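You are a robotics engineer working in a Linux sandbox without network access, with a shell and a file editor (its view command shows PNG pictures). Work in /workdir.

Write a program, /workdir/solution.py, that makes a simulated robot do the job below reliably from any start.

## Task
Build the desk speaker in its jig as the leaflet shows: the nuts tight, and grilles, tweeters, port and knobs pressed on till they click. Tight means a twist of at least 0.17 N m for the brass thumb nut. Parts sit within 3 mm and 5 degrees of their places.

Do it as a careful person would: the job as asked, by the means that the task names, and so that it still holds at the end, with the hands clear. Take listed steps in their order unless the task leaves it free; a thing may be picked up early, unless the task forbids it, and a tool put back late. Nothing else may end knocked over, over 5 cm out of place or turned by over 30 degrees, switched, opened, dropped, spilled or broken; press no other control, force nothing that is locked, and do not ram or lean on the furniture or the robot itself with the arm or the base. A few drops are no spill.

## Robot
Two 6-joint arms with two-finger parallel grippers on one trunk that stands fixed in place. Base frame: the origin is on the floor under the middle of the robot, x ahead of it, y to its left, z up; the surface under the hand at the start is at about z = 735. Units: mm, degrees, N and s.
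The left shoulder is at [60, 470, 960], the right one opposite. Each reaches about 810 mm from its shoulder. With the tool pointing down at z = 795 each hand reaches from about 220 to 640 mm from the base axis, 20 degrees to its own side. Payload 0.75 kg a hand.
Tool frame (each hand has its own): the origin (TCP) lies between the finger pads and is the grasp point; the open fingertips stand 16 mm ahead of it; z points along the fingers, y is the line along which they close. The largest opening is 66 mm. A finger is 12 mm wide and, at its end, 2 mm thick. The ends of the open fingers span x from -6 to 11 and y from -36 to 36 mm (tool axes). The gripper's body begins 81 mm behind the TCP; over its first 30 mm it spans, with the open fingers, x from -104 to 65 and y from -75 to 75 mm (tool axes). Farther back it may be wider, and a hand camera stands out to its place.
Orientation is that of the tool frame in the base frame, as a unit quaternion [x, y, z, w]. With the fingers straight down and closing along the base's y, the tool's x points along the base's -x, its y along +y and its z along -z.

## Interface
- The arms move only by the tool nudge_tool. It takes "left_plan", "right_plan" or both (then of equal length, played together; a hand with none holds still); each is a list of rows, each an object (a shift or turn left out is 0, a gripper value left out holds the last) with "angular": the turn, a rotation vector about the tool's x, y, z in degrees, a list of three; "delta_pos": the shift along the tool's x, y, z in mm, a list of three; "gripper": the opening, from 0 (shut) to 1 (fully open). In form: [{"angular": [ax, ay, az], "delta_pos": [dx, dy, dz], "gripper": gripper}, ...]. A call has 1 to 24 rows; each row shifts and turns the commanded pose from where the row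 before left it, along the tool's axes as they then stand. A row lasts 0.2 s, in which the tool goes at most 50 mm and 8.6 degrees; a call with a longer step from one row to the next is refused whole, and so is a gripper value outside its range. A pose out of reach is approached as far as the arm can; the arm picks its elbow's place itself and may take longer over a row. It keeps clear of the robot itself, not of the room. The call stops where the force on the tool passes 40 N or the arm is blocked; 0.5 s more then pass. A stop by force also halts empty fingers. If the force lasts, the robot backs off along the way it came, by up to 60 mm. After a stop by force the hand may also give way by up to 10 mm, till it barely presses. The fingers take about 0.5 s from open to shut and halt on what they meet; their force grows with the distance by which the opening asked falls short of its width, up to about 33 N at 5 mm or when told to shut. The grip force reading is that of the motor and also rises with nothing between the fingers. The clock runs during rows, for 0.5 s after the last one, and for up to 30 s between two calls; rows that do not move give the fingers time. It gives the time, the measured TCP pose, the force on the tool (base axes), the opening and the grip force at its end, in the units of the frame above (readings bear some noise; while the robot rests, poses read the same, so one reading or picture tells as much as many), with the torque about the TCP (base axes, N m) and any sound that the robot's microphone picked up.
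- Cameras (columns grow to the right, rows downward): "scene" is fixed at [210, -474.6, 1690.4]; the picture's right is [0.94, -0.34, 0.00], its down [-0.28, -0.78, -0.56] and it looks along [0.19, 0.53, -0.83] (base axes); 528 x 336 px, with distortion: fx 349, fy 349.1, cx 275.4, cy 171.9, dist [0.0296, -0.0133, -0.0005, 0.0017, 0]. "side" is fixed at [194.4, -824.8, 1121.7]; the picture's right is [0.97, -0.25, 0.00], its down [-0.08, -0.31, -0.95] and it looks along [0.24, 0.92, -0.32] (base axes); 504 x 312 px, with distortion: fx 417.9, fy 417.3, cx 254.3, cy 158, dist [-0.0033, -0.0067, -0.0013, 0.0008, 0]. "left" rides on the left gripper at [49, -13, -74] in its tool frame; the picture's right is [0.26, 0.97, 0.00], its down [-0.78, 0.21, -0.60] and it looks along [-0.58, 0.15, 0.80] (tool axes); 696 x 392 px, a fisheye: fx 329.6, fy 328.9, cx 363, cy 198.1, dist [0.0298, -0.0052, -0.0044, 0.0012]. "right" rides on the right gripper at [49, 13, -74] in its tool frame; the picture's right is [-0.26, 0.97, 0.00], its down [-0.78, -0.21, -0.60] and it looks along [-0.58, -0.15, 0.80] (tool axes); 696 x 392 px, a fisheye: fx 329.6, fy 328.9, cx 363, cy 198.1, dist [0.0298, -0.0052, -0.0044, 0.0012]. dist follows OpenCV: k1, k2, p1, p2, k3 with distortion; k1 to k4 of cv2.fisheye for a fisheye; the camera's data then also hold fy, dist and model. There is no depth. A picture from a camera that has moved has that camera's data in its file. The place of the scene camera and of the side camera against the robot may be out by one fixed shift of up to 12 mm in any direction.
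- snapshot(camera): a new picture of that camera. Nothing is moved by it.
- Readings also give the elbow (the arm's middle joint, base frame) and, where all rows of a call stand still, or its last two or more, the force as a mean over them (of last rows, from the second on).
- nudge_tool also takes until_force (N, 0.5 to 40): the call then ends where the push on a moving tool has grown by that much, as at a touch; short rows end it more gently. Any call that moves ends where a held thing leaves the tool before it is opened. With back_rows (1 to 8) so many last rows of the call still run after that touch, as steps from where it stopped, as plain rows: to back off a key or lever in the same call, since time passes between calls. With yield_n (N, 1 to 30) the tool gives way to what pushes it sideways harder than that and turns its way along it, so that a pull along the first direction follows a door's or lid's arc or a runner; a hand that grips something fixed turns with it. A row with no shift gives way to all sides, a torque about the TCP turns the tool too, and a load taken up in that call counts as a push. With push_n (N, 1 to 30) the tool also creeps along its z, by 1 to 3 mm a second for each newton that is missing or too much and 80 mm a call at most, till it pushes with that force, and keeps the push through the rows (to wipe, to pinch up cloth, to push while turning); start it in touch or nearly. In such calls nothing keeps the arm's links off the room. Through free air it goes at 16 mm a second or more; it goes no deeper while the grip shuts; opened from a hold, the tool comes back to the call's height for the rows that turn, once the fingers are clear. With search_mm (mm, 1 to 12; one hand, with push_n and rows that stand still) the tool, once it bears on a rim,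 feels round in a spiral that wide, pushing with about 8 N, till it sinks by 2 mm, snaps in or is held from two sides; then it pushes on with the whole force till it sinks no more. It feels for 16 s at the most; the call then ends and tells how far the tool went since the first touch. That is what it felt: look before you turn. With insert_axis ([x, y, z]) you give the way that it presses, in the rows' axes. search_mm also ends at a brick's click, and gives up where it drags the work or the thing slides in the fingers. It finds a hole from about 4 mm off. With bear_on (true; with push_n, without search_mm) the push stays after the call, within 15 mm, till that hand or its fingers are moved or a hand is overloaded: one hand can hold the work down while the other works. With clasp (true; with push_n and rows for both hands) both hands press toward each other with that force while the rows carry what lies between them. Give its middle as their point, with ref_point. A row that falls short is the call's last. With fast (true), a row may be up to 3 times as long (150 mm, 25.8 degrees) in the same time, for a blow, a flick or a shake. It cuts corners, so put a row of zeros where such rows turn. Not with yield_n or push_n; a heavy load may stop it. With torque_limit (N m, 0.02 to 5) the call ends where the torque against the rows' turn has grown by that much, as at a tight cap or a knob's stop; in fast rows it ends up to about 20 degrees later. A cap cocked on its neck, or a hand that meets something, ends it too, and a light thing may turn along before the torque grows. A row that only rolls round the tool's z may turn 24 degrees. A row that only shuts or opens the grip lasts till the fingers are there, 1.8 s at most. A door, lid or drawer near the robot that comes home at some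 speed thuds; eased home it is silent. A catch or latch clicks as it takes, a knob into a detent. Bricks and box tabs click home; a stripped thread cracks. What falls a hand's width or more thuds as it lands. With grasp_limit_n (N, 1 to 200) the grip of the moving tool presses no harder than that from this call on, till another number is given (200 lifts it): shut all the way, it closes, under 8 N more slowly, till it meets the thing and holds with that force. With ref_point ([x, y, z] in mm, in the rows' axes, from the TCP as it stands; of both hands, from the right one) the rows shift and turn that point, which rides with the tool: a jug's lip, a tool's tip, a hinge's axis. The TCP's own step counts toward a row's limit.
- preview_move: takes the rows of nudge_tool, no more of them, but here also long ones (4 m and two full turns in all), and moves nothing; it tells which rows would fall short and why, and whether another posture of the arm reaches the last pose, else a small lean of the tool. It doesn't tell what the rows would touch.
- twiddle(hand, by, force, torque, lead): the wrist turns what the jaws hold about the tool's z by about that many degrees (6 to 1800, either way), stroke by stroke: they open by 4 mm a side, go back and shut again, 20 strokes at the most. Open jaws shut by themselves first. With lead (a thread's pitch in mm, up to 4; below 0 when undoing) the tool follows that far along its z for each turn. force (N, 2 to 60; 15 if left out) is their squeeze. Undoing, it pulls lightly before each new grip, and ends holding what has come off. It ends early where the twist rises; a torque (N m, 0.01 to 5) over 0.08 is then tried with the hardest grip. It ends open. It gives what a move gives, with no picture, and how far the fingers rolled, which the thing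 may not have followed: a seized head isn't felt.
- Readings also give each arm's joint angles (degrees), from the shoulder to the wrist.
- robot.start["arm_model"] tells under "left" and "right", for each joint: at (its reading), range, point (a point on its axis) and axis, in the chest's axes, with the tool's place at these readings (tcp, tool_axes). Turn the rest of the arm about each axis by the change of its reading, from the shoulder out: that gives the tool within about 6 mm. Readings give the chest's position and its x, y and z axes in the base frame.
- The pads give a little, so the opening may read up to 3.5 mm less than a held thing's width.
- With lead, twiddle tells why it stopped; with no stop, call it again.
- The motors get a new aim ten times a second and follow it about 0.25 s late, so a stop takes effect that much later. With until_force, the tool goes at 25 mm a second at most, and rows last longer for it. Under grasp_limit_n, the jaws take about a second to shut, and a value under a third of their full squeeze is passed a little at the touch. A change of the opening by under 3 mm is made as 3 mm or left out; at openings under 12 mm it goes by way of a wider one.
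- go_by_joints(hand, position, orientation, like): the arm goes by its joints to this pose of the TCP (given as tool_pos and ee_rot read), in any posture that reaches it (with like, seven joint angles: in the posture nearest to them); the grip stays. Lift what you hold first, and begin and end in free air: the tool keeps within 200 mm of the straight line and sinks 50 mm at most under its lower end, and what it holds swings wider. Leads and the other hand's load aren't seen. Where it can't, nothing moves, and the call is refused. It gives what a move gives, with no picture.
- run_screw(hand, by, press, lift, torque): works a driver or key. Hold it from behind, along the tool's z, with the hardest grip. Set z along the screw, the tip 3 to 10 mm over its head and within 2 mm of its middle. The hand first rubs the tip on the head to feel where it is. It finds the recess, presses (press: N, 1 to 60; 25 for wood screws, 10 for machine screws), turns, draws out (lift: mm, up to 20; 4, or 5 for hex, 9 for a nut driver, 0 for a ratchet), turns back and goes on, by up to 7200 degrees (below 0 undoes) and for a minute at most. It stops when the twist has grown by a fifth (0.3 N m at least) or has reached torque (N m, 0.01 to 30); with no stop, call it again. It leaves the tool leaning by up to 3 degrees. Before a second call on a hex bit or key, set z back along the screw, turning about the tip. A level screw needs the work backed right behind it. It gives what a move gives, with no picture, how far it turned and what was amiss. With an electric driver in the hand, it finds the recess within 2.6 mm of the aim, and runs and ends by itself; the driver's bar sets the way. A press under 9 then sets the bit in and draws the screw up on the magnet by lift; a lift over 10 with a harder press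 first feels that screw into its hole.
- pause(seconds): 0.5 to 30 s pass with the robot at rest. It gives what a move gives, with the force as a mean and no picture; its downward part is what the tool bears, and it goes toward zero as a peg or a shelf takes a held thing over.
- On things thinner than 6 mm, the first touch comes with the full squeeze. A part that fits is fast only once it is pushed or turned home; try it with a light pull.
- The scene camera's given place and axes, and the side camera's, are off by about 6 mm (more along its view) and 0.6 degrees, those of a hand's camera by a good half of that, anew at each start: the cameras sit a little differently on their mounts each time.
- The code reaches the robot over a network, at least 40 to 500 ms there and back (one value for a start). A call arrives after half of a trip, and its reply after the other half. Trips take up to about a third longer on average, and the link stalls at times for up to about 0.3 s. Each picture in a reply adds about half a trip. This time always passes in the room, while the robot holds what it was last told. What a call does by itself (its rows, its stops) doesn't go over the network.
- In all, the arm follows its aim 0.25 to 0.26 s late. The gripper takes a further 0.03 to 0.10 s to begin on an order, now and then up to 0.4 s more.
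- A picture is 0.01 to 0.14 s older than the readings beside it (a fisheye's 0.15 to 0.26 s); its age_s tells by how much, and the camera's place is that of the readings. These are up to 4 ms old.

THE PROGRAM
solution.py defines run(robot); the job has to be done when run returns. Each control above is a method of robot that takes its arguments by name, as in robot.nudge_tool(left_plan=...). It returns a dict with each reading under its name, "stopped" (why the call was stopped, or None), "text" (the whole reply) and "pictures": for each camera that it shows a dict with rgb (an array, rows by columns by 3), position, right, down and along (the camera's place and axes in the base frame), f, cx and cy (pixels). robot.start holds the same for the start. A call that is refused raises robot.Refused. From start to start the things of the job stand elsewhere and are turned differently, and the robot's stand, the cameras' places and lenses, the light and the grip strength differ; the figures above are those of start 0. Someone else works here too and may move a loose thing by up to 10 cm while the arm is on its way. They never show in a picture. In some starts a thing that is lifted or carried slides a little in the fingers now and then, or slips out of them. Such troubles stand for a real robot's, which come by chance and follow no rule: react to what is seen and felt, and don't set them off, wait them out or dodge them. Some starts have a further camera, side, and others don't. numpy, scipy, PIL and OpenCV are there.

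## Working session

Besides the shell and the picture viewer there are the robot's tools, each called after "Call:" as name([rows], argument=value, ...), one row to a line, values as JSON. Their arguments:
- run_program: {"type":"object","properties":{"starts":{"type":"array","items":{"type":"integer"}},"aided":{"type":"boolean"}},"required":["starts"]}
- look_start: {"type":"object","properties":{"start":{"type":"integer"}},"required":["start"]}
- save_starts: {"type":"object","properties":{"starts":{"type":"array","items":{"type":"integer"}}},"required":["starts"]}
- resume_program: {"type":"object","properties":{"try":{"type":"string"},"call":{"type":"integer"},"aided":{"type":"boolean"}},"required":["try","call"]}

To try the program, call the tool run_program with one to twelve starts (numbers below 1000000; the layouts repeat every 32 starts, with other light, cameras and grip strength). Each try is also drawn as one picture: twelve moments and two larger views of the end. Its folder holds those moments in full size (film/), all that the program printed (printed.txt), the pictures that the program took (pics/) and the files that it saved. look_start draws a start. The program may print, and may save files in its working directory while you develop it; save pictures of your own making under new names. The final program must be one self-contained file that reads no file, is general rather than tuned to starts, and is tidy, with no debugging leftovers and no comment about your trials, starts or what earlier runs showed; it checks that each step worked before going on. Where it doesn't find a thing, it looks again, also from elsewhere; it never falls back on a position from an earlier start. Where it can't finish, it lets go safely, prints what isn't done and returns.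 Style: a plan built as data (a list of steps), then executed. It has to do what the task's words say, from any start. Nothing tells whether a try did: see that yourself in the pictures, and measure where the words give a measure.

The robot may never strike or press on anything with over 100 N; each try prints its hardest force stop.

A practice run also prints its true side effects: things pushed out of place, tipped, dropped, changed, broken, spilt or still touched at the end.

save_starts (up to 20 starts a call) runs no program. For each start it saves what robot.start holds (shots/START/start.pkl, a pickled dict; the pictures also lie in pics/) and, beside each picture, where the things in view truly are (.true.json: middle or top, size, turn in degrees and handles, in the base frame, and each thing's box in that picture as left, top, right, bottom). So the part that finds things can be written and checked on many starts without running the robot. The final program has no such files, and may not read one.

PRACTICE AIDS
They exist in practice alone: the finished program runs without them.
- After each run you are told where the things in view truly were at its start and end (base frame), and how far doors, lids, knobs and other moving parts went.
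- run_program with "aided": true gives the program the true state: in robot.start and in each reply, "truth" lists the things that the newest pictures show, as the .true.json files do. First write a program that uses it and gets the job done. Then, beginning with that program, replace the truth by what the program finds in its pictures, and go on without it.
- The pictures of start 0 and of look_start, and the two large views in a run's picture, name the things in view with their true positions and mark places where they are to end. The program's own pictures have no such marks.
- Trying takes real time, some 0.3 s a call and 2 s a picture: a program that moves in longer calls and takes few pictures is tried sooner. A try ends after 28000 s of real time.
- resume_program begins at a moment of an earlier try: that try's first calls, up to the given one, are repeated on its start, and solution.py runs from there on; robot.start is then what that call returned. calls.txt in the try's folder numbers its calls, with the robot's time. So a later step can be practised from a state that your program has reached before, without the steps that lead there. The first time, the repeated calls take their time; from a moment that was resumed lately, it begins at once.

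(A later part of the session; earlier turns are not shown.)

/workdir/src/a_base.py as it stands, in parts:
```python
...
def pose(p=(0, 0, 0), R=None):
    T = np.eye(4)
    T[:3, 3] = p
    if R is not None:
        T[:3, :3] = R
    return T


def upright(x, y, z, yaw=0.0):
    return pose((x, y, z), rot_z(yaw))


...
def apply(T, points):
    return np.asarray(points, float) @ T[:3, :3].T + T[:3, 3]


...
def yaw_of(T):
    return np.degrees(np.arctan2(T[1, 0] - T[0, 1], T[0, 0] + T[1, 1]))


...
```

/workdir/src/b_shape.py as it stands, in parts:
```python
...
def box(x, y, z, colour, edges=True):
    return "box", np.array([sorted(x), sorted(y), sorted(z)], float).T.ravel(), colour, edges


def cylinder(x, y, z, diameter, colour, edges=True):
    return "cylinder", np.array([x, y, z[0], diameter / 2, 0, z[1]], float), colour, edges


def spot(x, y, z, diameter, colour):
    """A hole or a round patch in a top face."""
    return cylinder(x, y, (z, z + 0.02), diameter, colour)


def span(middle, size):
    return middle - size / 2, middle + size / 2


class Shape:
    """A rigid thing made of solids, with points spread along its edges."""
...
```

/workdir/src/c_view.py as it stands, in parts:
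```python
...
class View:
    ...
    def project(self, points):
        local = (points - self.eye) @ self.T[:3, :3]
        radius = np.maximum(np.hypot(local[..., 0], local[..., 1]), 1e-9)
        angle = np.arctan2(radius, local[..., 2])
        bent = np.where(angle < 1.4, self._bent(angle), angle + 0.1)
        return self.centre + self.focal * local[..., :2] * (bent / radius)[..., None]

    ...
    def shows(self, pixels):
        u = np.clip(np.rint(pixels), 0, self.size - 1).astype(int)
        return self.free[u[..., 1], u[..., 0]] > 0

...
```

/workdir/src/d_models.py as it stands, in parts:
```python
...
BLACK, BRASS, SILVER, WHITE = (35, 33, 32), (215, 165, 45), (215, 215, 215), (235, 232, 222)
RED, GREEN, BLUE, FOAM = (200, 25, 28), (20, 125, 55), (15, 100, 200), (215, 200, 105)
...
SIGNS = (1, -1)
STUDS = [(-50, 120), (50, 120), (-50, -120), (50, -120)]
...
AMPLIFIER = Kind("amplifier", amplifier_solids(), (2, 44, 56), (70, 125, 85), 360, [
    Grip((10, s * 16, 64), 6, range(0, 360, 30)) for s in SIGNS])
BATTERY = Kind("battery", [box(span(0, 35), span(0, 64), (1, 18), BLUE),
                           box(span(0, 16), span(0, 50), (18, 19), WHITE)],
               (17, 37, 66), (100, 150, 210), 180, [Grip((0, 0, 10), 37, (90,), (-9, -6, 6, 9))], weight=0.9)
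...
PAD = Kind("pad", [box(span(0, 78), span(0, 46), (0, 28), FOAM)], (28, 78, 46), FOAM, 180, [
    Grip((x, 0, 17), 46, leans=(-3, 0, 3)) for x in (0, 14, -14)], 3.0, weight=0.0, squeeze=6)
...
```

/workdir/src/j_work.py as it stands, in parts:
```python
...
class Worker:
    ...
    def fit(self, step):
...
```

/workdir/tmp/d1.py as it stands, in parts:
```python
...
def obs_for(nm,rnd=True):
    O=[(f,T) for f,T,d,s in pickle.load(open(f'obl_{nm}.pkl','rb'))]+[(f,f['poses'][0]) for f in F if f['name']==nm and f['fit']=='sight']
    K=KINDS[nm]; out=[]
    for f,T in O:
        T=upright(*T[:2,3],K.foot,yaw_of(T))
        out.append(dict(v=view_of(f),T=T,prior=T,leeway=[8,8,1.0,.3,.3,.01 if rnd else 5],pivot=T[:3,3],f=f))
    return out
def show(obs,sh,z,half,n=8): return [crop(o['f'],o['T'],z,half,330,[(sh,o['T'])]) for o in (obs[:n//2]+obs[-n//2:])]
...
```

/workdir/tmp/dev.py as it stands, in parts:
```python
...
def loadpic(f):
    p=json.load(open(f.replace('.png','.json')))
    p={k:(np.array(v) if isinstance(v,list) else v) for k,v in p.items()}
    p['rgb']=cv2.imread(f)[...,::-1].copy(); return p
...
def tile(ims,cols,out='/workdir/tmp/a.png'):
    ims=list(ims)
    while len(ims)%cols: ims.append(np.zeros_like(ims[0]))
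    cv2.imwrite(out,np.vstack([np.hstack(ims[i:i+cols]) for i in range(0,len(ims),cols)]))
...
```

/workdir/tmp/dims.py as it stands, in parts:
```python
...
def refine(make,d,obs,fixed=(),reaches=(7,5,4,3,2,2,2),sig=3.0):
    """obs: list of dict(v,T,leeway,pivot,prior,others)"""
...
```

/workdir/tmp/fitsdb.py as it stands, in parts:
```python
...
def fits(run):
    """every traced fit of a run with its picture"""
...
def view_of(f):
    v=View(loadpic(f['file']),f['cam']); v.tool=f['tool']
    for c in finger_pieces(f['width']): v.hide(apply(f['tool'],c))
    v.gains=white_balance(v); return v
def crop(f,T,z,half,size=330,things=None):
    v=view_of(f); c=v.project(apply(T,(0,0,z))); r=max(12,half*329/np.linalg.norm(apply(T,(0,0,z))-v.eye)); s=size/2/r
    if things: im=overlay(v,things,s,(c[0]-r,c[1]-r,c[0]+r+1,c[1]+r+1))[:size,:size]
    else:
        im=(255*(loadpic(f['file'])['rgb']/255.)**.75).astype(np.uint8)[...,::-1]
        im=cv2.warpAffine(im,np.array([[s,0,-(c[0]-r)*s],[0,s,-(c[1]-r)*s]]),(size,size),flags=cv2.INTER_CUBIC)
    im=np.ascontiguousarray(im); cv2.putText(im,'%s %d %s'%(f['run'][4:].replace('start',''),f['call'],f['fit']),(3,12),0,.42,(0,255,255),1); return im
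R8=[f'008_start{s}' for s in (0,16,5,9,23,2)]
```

View /workdir/tmp/a.png

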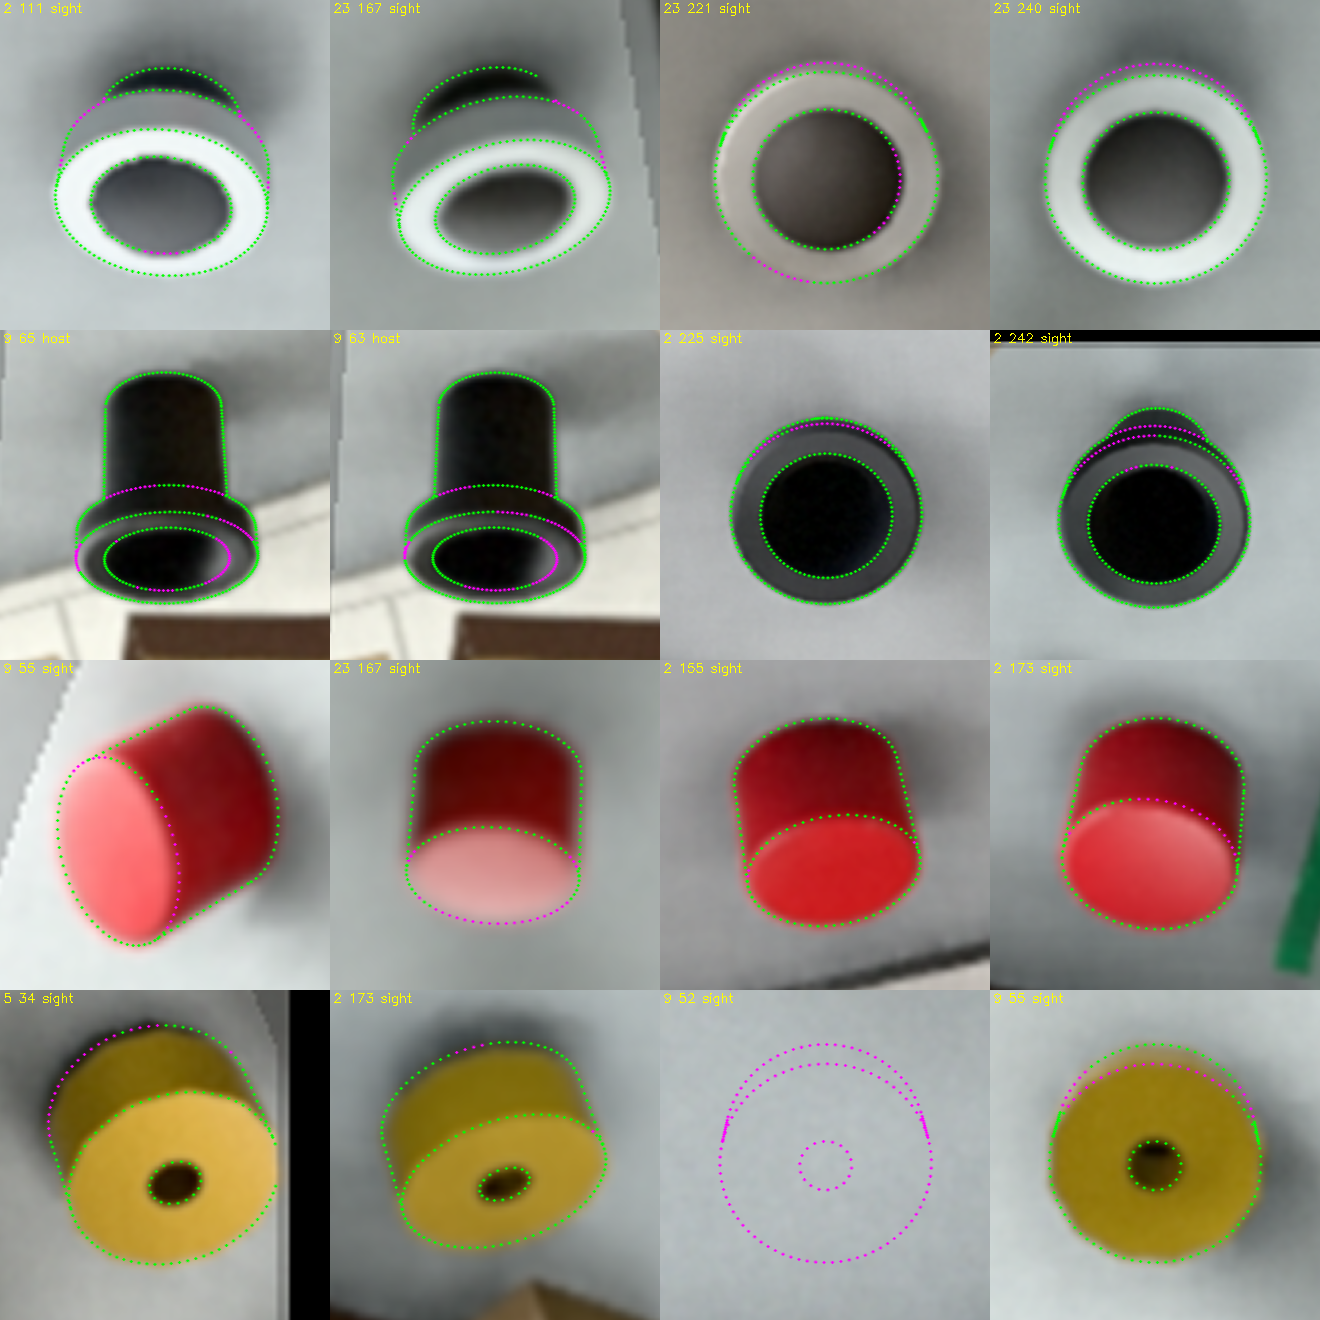

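```bash
cd /workdir; awk '$1>=108' runs/008_start23/trace.txt | grep -v " miss " | cut -c1-200 | head -90; cat tmp/truths.py | head -30
```

```text
108 206s sight driver 0.83 123 0.82 [0.43 1.87 -1.32 -0.01 0.04 -0.00]
114 216s down [0.26 -1.04 4.00 -0.60 -0.03 -0.00]
115 217s shut 49.70 26.10 [0.26 -0.94 4.20 -0.60 -0.03 -0.00]
120 225s held driver 0.46 55 [0.42 -0.15 -0.70 -1.16 -2.86 -0.06]
120 225s host 1.00 157 [1.45 1.17 0.03 0.30 -0.18 0.15]
120 225s line up [0.82 2.50 -4.16 1.15 2.68 0.15]
122 227s held driver 0.53 63 [-0.15 0.06 0.07 -0.55 -0.14 -0.04]
122 227s host 1.00 154 [1.63 1.26 0.03 0.25 -0.25 0.13]
122 227s line up [-0.84 0.18 -0.36 -0.45 0.24 -0.11]
129 237s lower 16.50 18.52 [-1.98 -1.01 -18.5 -1.26 0.04 0.15] [-0.96 0.95 1.70] 49.70
138 250s lower 16.50 14.68 [-2.74 1.05 -14.7 -0.12 0.16 0.17] [0.49 -0.12 2.15] 49.70
139 252s lower 4 7.34 [-0.89 1.19 -7.34 -0.34 -0.01 0.12] [-2.96 2.15 6.01] 49.70
140 254s lower -2.00 3.91 [-0.68 0.66 -3.91 -0.33 0.11 -0.02] [-7.56 6.43 17.0] 49.70
144 258s host 0.84 218 [1.83 0.80 0.25 0.23 -0.14 -0.02]
144 258s check driver 0.91 129 [0.16 -0.31 0.15 -0.10 0.20 -0.00]
144 258s LEG grille 5.70 False right 0 [528.4 -165.0 735.0] (90.00 [0.00 0.00 -0.00]) [265.4 -20.0 735.0] (90.00 [0.00 0.00 0.00])
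147 267s sight grille 0.93 132 0.88 [-0.92 -0.42 -1.03 0.06 0.04 -0.00]
152 275s down [1.31 1.78 3.32 -0.09 -0.15 -0.27]
153 277s shut 57.70 26.70 [-0.09 1.07 3.30 -0.24 0.18 -0.27]
158 286s held grille 0.92 133 [1.82 -0.04 -0.04 0.21 -0.29 0.01]
160 289s lower -2.50 -0.30 [0.47 -0.22 0.30 0.03 -0.17 -0.08] [-3.92 -7.78 6.45] 57.70
162 292s LEG grille 0.39 True left 0 [265.4 -20.0 735.0] (-90.00 [0.00 0.00 -0.00]) [410.8 162.8 813.0] (-43.87 [0.00 0.00 0.00])
167 303s sight grille 0.86 121 0.86 [0.79 3.88 -2.94 0.07 0.05 -0.00]
172 312s down [-1.76 -0.97 -0.31 -0.21 0.20 -0.21]
173 313s shut 57.70 26.10 [-2.15 0.81 -0.26 0.12 0.22 -0.21]
178 320s held grille 0.82 119 [-0.97 0.24 -1.46 -0.23 3.31 -0.00]
178 320s host 1.00 168 [1.78 1.01 0.17 0.33 -0.11 0.01]
178 320s line up [-0.41 2.89 -6.38 -2.08 -2.13 0.05]
180 323s held grille 0.76 110 [0.05 0.03 -0.12 0.15 0.15 -0.01]
180 323s host 1.00 167 [1.89 0.98 0.07 0.34 -0.10 -0.01]
180 323s line up [-0.32 1.48 -2.29 0.19 -0.13 -0.02]
187 333s lower 5.50 8.23 [-1.53 3.78 -8.23 0.48 0.14 -0.08] [-0.75 0.10 9.77] 57.70
196 346s lower 5.50 4.35 [0.31 1.42 -4.35 -0.21 0.02 0.02] [1.34 -1.06 3.11] 57.70
197 348s lower 1.00 1.17 [0.12 1.13 -1.17 -0.36 -0.04 0.00] [0.02 0.16 3.63] 57.70
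198 349s press 8 0.59 [0.03 1.23 -0.59 -0.14 -0.12 -0.25] [-1.46 3.11 13.3]
199 351s SAID nudge_tool None heard: snap
199 351s press 14 -0.84 [0.04 0.66 0.84 0.02 -0.42 -0.39] [2.82 -0.26 18.1]
200 353s press 20 -2.63 [0.37 0.50 2.63 0.13 -0.82 -0.53] [1.55 0.59 22.5]
201 355s press 26 -2.78 [0.32 0.42 2.78 0.33 -1.00 -0.37] [0.87 0.36 30.9]
202 357s press 31 -2.74 [0.37 0.39 2.74 0.41 -1.14 -0.36] [2.82 -1.31 37.8]
207 363s host 0.97 222 [1.41 0.84 0.38 0.27 -0.09 0.01]
207 363s check grille 0.86 155 [-0.06 0.10 -0.91 0.39 3.30 -0.01]
207 363s LEG port 4.48 True right 24 [288.1 -340.6 735.0] (-90.00 [-0.00 -24.0 -0.00]) [404.4 84.7 778.0] (61.13 [-0.00 -24.0 -0.00])
210 372s sight port 0.55 120 0.51 [-3.87 5.38 5.13 0.33 -0.09 0.00]
215 379s down [-1.07 -0.44 -0.74 -0.27 0.39 0.19]
216 380s shut 0.00 20.40 [-1.77 -1.31 0.02 -0.59 0.55 0.09]
218 383s LEG tweeter 5.34 False right 0 [353.4 -143.0 735.0] (45.00 [0.00 0.00 0.00]) [290.4 -40.0 735.0] (45.00 [0.00 0.00 0.00])
221 392s sight tweeter 0.66 97 0.62 [-1.09 1.01 -0.12 0.15 -0.00 0.00]
227 401s down [-0.48 0.24 0.18 0.05 0.45 -0.10]
228 402s shut 31.10 26.20 [0.06 0.04 0.48 0.09 0.34 -0.10]
233 408s held tweeter 0.50 60 [-0.24 -0.83 0.42 -0.25 -6.30 0.00]
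235 412s lower -2.50 -0.65 [-0.34 1.91 0.65 0.09 -0.02 0.00] [1.48 1.58 8.91] 31.10
237 415s LEG tweeter 0.05 True left 0 [290.4 -40.0 735.0] (-90.00 [0.00 0.00 -0.00]) [466.8 163.9 802.0] (-28.87 [0.00 0.00 -0.00])
240 425s sight tweeter 0.82 121 0.80 [0.52 -1.39 -2.64 -0.10 0.11 0.00]
248 437s down [0.32 -2.64 1.80 -0.74 -0.25 0.36]
249 438s shut 31.10 25.60 [0.41 -2.44 2.10 -0.74 -0.25 0.44]
254 447s held tweeter 0.50 54 [0.34 0.04 -2.16 -2.00 1.41 0.00]
254 447s host 0.90 85 [0.98 0.78 -0.14 0.14 -0.02 0.08]
254 447s line up [1.04 -0.44 -7.16 -2.30 -0.47 0.17]
256 449s held tweeter 0.49 53 [0.06 0.04 -0.13 -0.60 0.41 0.00]
256 449s host 0.89 85 [1.16 0.82 0.03 0.19 -0.05 0.10]
256 449s line up [-0.09 0.75 -2.94 -0.61 -0.06 0.20]
263 459s lower 6.50 5.99 [0.36 0.28 -5.99 -0.25 0.24 -0.05] [0.73 -0.33 3.31] 31.10
264 461s lower 1.00 3.49 [-0.06 0.05 -3.49 -0.25 0.24 -0.07] [-1.00 0.94 9.13] 31.10
265 463s press 8 3.42 [-0.11 0.16 -3.42 -0.27 0.13 -0.06] [-1.64 1.62 15.2]
266 465s press 14 3.32 [-0.01 0.16 -3.32 -0.27 0.13 -0.06] [5.11 -3.27 20.0]
267 466s press 20 3.15 [0.04 0.07 -3.15 -0.28 0.02 0.17] [2.32 -0.34 24.6]
268 468s press 26 3.17 [0.29 0.03 -3.17 -0.10 -0.35 0.45] [-2.23 3.15 29.0]
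269 470s SAID nudge_tool stopped in row 6 (left hand): the force on the tool passed its limit at 40 N (the readings are from after the stop); the commanded pose is now the measured one stopped in row 
269 470s press 31 3.71 [0.54 -0.10 -3.71 -0.31 -0.19 0.66] [6.68 -3.11 38.2]
275 478s host 0.83 177 [1.59 0.50 0.14 0.36 0.06 0.10]
275 478s check tweeter 0.71 104 [-1.03 -0.20 2.17 -0.70 0.89 0.00]
import json,glob,collections
def things(s):
    out={}
    for f in glob.glob(f'/workdir/shots/{s}/pics/*.true.json'):
        for t in json.load(open(f))['things']:
            out[(t['name'],tuple(t['centre']))]=t
    return list(out.values())
if __name__=='__main__':
    by=collections.defaultdict(list)
    for s in range(32):
        for t in things(s): by[t['name']].append((s,t))
    for n,l in by.items():
        import numpy as np
        c=np.array([t['centre'] for s,t in l])
        print(n,len(l),'min',c.min(0),'max',c.max(0),'sizes',collections.Counter(tuple(t['size']) for s,t in l).most_common(4), set(k for s,t in l for k in t))
    for n in ['front baffle','control amplifier','battery pack','ply divider','damping pad']:
        print(n,[(s,*map(int,t['centre']),int(t['yaw'])) for s,t in by[n]])
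```

```bash
cd /workdir/tmp; cat > d2.py <<'E'
from d1 import *
def obs2(nm,K):
    out=[]
    for f in F:
        if f['name']==nm and f['fit']=='sight':
            T=f['poses'][0]; T=upright(*T[:2,3],K.foot,yaw_of(T)); v=view_of(f)
            if v.fit(K.shape,T,[3,3,2,.3,.3,3]).share>.4: out.append(dict(v=v,T=T,prior=T,leeway=[8,8,1.0,.3,.3,5],pivot=T[:3,3],f=f))
    return out
if __name__=='__main__':
    ims=[]
    def mk(d):
        s=[box((-d['bx'],d['bx']),(-d['by'],d['by']),(0,d['bz']),GREEN), box((d['h0'],d['h1']),(-d['hy'],d['hy']),(d['bz'],d['hz']),BLACK)]
        for k in SIGNS: s+=[box(span(d['px'],d['pw']),span(k*d['py'],d['pl']),(d['bz'],d['pz']-.05),(110,150,125)),box(span(d['px'],d['pw']),span(k*d['py'],d['pl']),(d['pz']-.05,d['pz']),WHITE),cylinder(d['px'],k*d['py'],(d['pz'],81),6,(120,130,120)),spot(d['px'],k*d['py'],81,6,WHITE),spot(d['ox'],k*d['oy'],d['bz'],d['od'],(110,110,100))]
        return Shape(s,1.0)
    o=obs2('amplifier',AMPLIFIER); d=refine(mk,dict(bx=22,by=28,bz=2,h0=-18,h1=-4,hy=11,hz=17,px=10,pw=16,py=16,pl=16,pz=26,ox=-13,oy=21,od=4.5),o); ims+=[crop(x['f'],x['T'],30,50,440,[(mk(d),x['T'])]) for x in o[:3]]
    ims+=[crop(x['f'],x['T'],30,50,440) for x in o[:3]]
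    mk=lambda d: Shape([box(span(0,d['x']),span(0,d['y']),(d['z0'],d['z']),BLUE),box(span(0,d['lx']),span(0,d['ly']),(d['z'],d['z']+.1),WHITE)],1.0)
    o=obs2('battery',BATTERY); d=refine(mk,dict(x=35,y=64,z0=1,z=18,lx=16,ly=50),o,('z0',)); ims+=[crop(x['f'],x['T'],10,45,440,[(mk(d),x['T'])]) for x in o[:3]]
    tile(ims,3)
E
python d2.py
```

```text
bx=22.44, by=28.72, bz=0.08(±0.4), h0=-19.22, h1=-5.21, hy=10.85, hz=19.31(±0.5), px=7.96, pw=17.40, py=16.19, pl=15.42, pz=23.28(±0.3), ox=-15.25(±0.4), oy=20.97(±0.4), od=2.79(±0.6)
shares [0.83 0.78 0.85 0.83 0.69]
x=34.73, y=63.02(±0.3), z=18.24(±0.3), lx=16.39, ly=50.78(±0.3)
shares [0.7  0.69 0.88 0.84]
```

View /workdir/tmp/a.png

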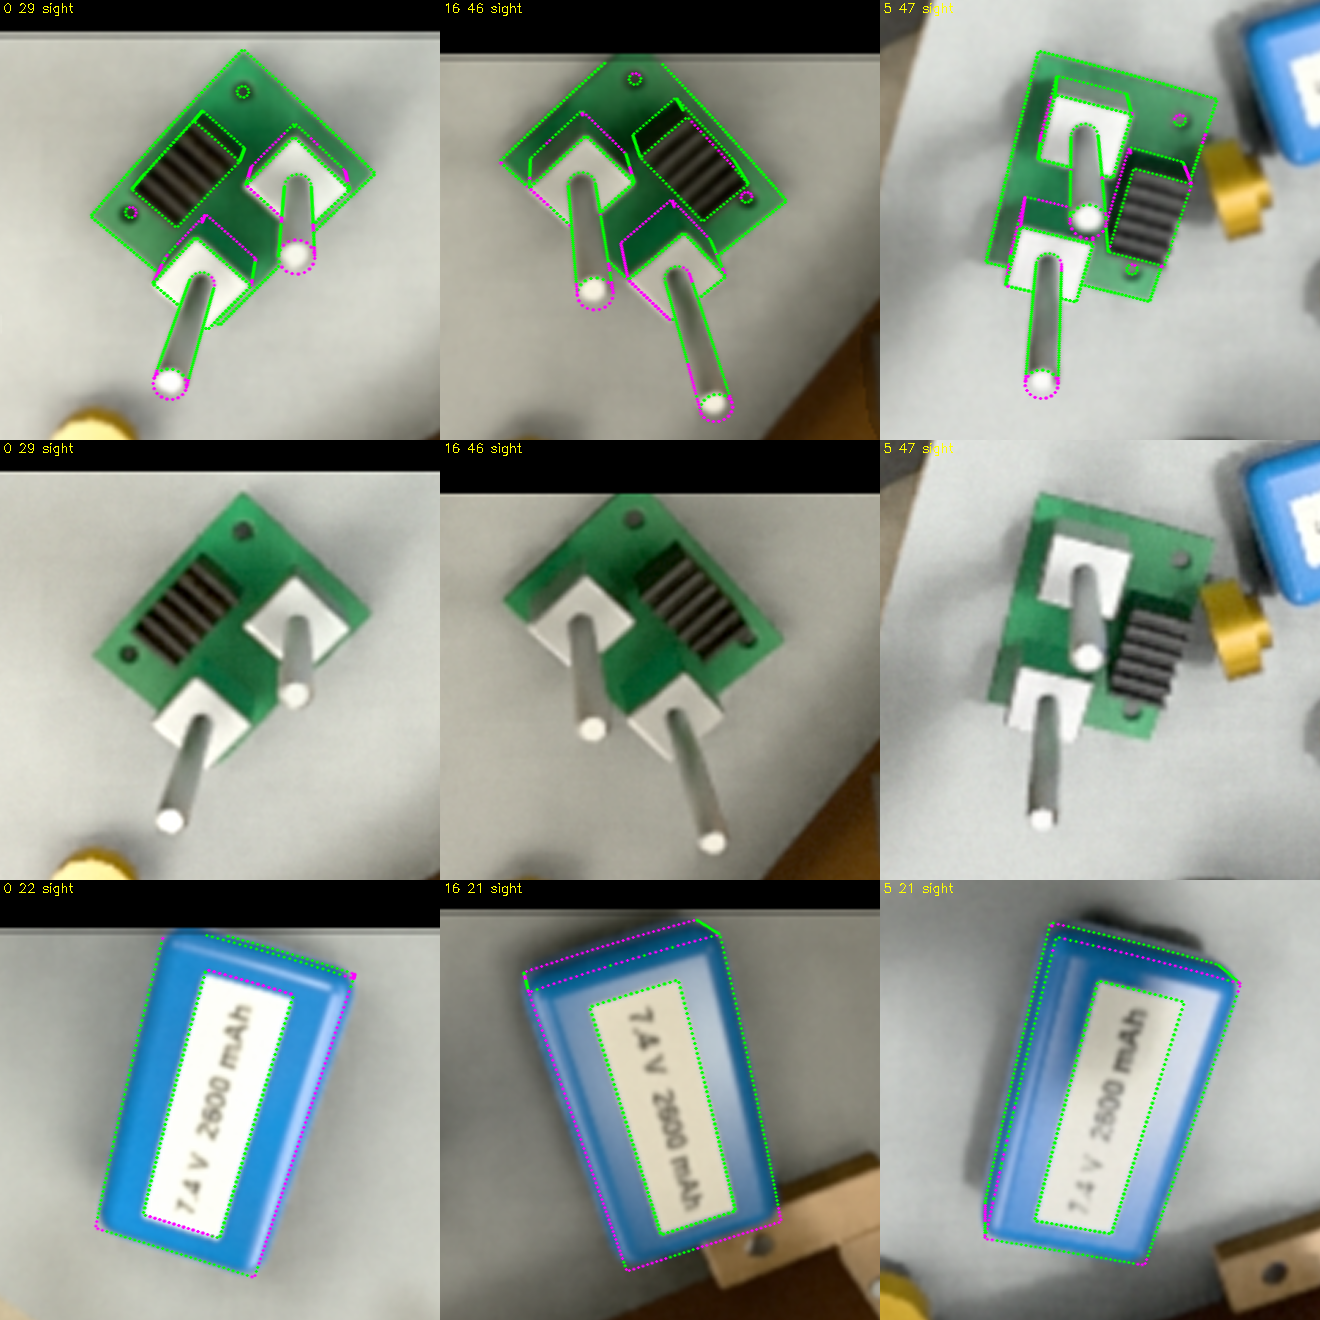

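```bash
cd /workdir/tmp; cat > d3.py <<'E'
from d2 import *
ims=[]
def mk(d):
    s=[box((-d['bx'],d['bx']),(-d['by'],d['by']),(0,d['bz']),GREEN), box((d['h0'],d['h1']),(-d['hy'],d['hy']),(d['bz'],d['hz']),BLACK)]
    for k in SIGNS: s+=[box(span(d['px'],d['pw']),span(k*d['py'],d['pl']),(d['bz'],d['pz']-.05),(60,130,85),False),box(span(d['px'],d['pw']),span(k*d['py'],d['pl']),(d['pz']-.05,d['pz']),WHITE),cylinder(d['px'],k*d['py'],(d['pz'],d['sz']),6,(125,130,122)),spot(d['px'],k*d['py'],d['tz'],d['td'],(255,255,255)),spot(d['ox'],k*d['oy'],d['bz'],d['od'],(75,85,72))]
    return Shape(s,1.0)
o=obs2('amplifier',AMPLIFIER); d=refine(mk,dict(bx=22,by=28,bz=1.6,h0=-19,h1=-5,hy=11,hz=19,px=8,pw=17,py=16,pl=15.4,pz=24,ox=-15,oy=21,od=4.2,sz=79,tz=81,td=4.5),o,('bz',),(4,3,2,2,2,2)); ims+=[crop(x['f'],x['T'],30,50,330,[(mk(d),x['T'])]) for x in o[:4]]
mk=lambda d: Shape([cylinder(0,0,(0,d['z0']),d['d0'],BLACK),cylinder(0,0,(d['z0'],d['z1']),d['d0']+.1,BLACK,False),cylinder(0,0,(d['z1'],d['z2']),d['d1'],SILVER),spot(0,0,d['z2'],d['d2'],(190,190,180))],1.0)
o=obs_for('driver'); d=refine(mk,dict(d0=31,z0=11,z1=21,z2=29,d1=51,d2=44),o,('z0',)); ims+=show(o,mk(d),16,36,4)
mk=lambda d: Shape([cylinder(0,0,(0,d['z1']),d['d0'],(45,45,45))],1.0)
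o=obs_for('grille'); d=refine(mk,dict(d0=58.5,z1=15),o); ims+=show(o,mk(d),8,40,4)
mk=lambda d: Shape([box(span(0,d['x']),span(0,d['y']),(0,d['z']),FOAM)],1.5)
o=obs2('pad',PAD); d=refine(mk,dict(x=78,y=46,z=28),o); ims+=show(o,mk(d),14,55,4)
tile(ims,4)
E
python d3.py
```

```text
bx=22.28, by=28.46, h0=-19.06, h1=-5.14, hy=10.79, hz=20.67(±0.4), px=7.94, pw=17.32, py=16.09, pl=15.33, pz=24.59(±0.3), ox=-15.16(±0.3), oy=21.13(±0.3), od=4.32(±0.4), sz=78.42(±0.5), tz=80.35(±0.4), td=4.16
shares [0.94 0.88 0.91 0.89 0.75]
d0=32.13(±0.5), z1=20.86(±0.4), z2=29.18(±0.3), d1=51.57, d2=44.86
shares [0.89 0.85 0.86 0.91 0.89 0.6  0.79]
d0=57.98, z1=14.19
shares [0.8  0.96 0.66 0.94 0.89]
x=76.82(±0.3), y=44.96, z=28.04(±0.4)
shares [0.78 0.96 0.92 0.67 0.78 0.82 0.75 0.8 ]
```

View /workdir/tmp/a.png

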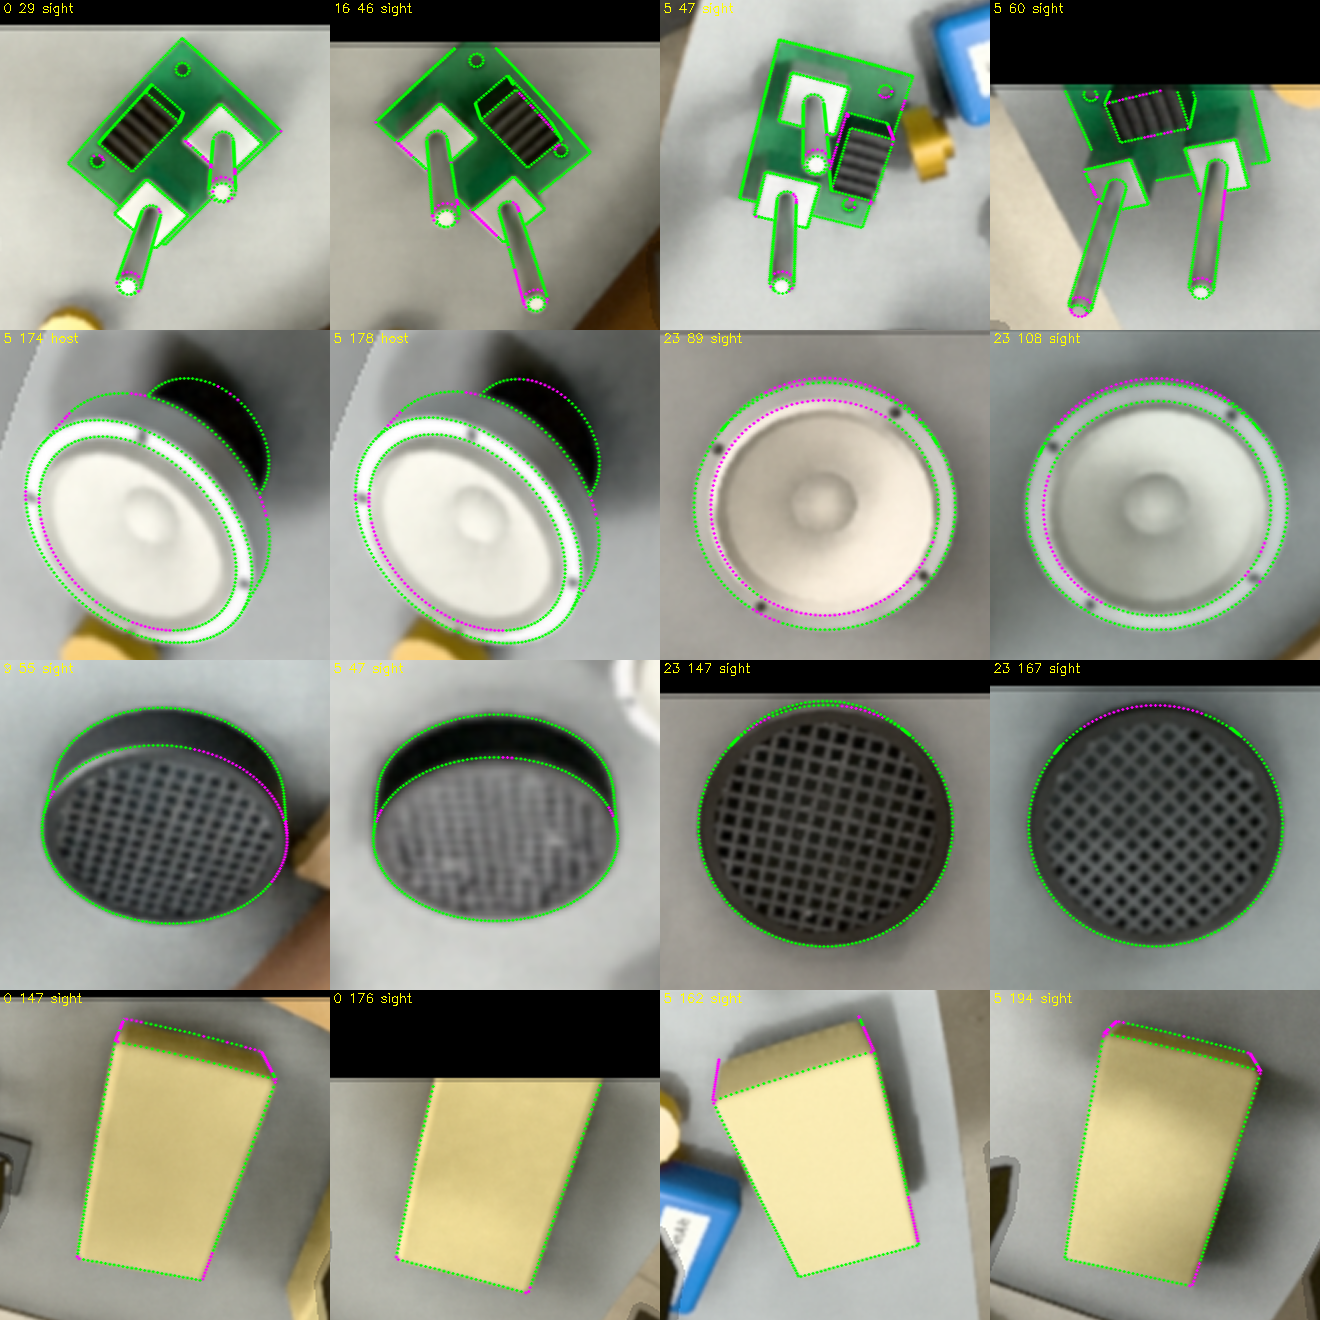

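```bash
cd /workdir/tmp; python - <<'E'
from fitsdb import *
S=[('0',107),('0',132),('16',149),('5',90),('0',39),('16',61),('0',158),('0',223)]
ims=[]
for s,c in S:
    f=[f for f in fits('008_start'+s) if f['call']==c][0]
    im=(255*(loadpic(f['file'])['rgb']/255.)**.8).astype(np.uint8)[...,::-1].copy(); cv2.putText(im,f'{s} {c}',(5,380),0,.6,(0,255,255),1); ims.append(im)
tile(ims,2)
E
```

```text
(no output)
```

View /workdir/tmp/a.png

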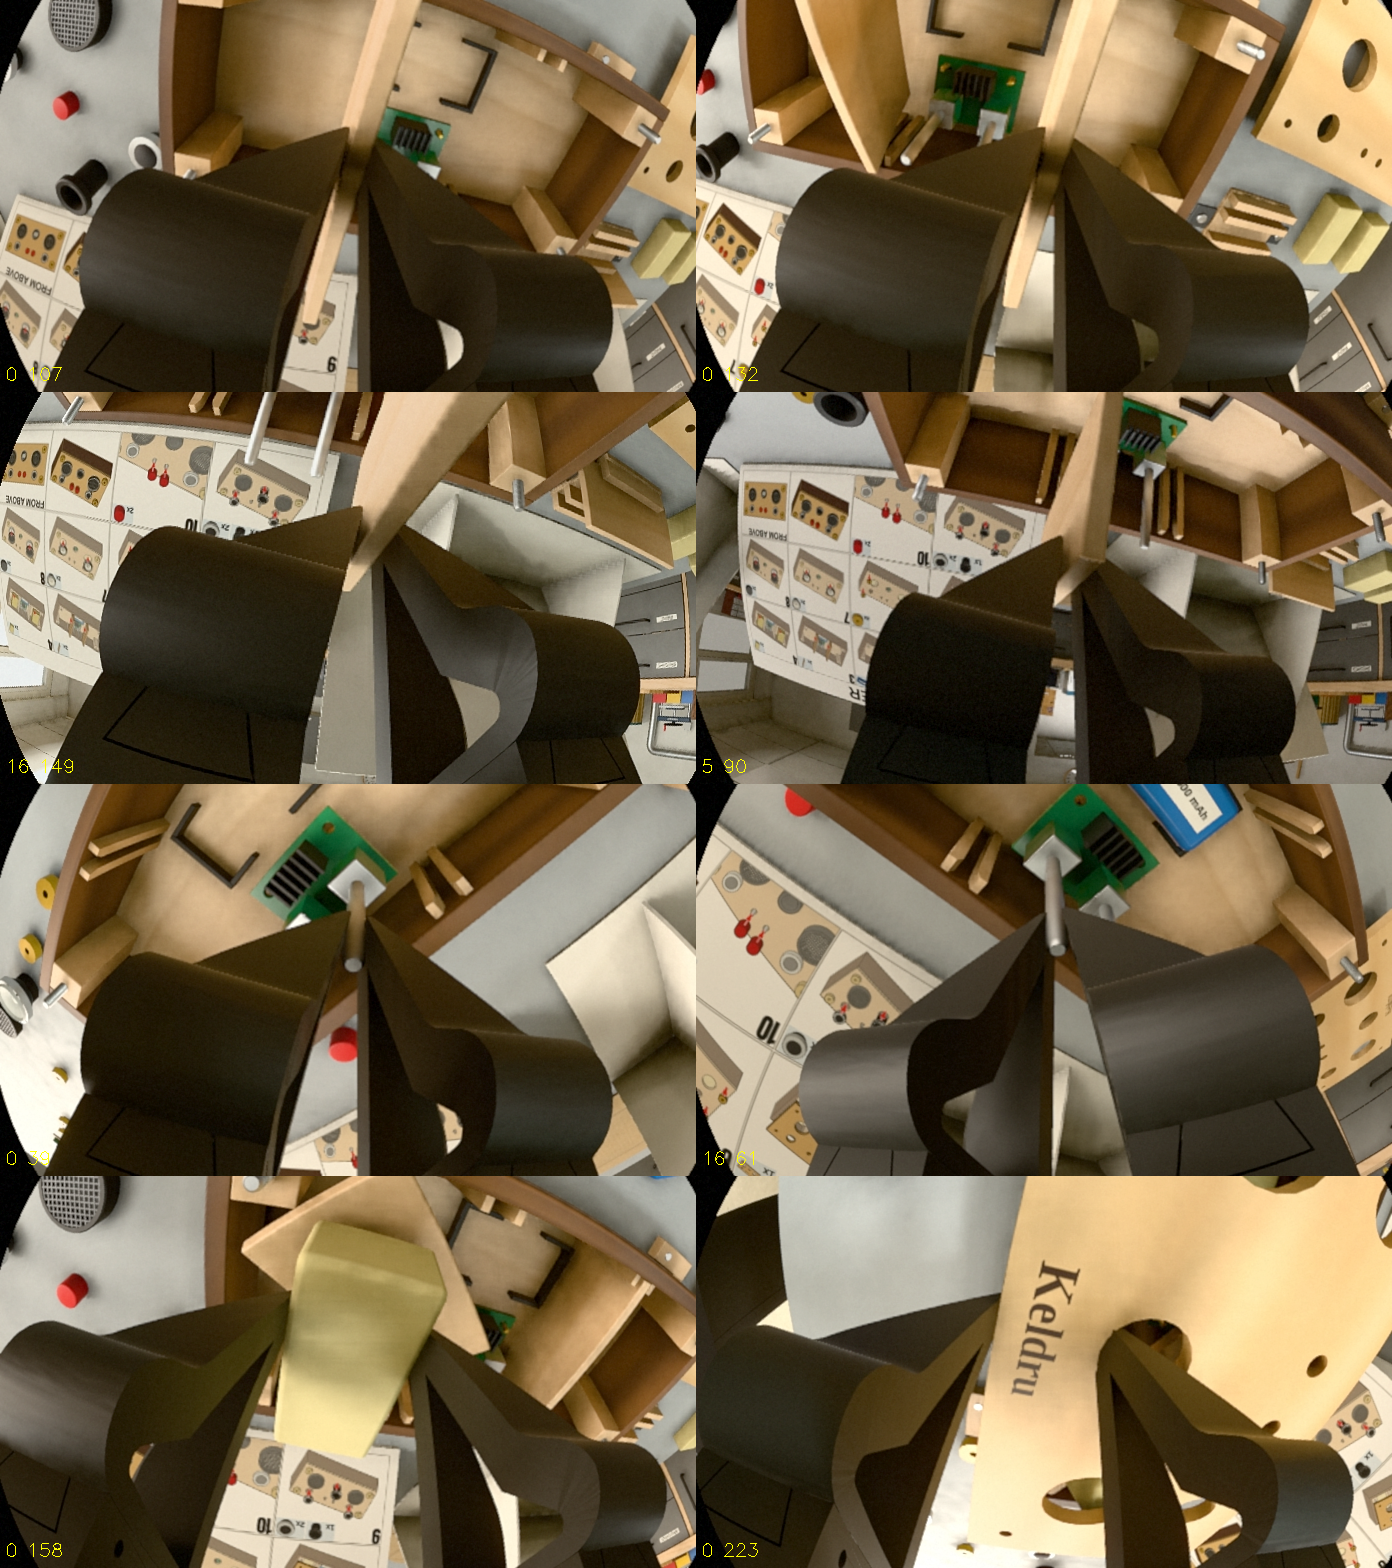

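```bash
cd /workdir/tmp; python - <<'E'
from fitsdb import *
C=[]
for r in R8:
    for f in fits(r):
        if f['fit']=='host' and f['name'] in('amplifier','battery',None):
            for u in SIGNS:
                for s in SIGNS:
                    T=f['poses'][0]@pose((u*58,s*42,62))
                    if abs(T[2,3]-796)>8: continue
                    v=view_of(f); px=v.project(apply(T,[(0,0,0),(0,9,6),(0,-9,6)]))
                    if v.shows(px).all(): C.append((np.linalg.norm(T[:3,3]-v.eye),f,T))
C.sort(key=lambda c:c[0]); print([round(c[0]) for c in C])
ims=[crop(f,T,0,16,330) for d,f,T in C[:8]]
P=[]
for r in R8:
    for f in fits(r):
        if f['fit']=='host' and f['name'] in('battery','divider'):
            for T in [f['poses'][0]@pose((16,s*21,14)) for s in SIGNS]:
                v=view_of(f)
                if v.shows(v.project(T[:3,3][None])).all() and f['name']=='battery': P.append(crop(f,T,0,9,330))
        if f['fit']=='host' and f['name'] in('amplifier',):
            for T in [f['poses'][0]@pose((x,y,80)) for x,y in STUDS]:
                v=view_of(f)
                if v.shows(v.project(T[:3,3][None])).all() and np.linalg.norm(T[:3,3]-v.eye)<165: P.append(crop(f,T,0,14,330))
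tile(ims+P[:4],4)
E
```

```text
[115, 119, 121, 124, 125, 125, 126, 136, 149, 160, 160, 161, 161, 161, 165, 173, 175, 179, 188, 195, 196, 197, 199, 209, 214, 214, 224, 228, 229, 229, 231, 256]
```

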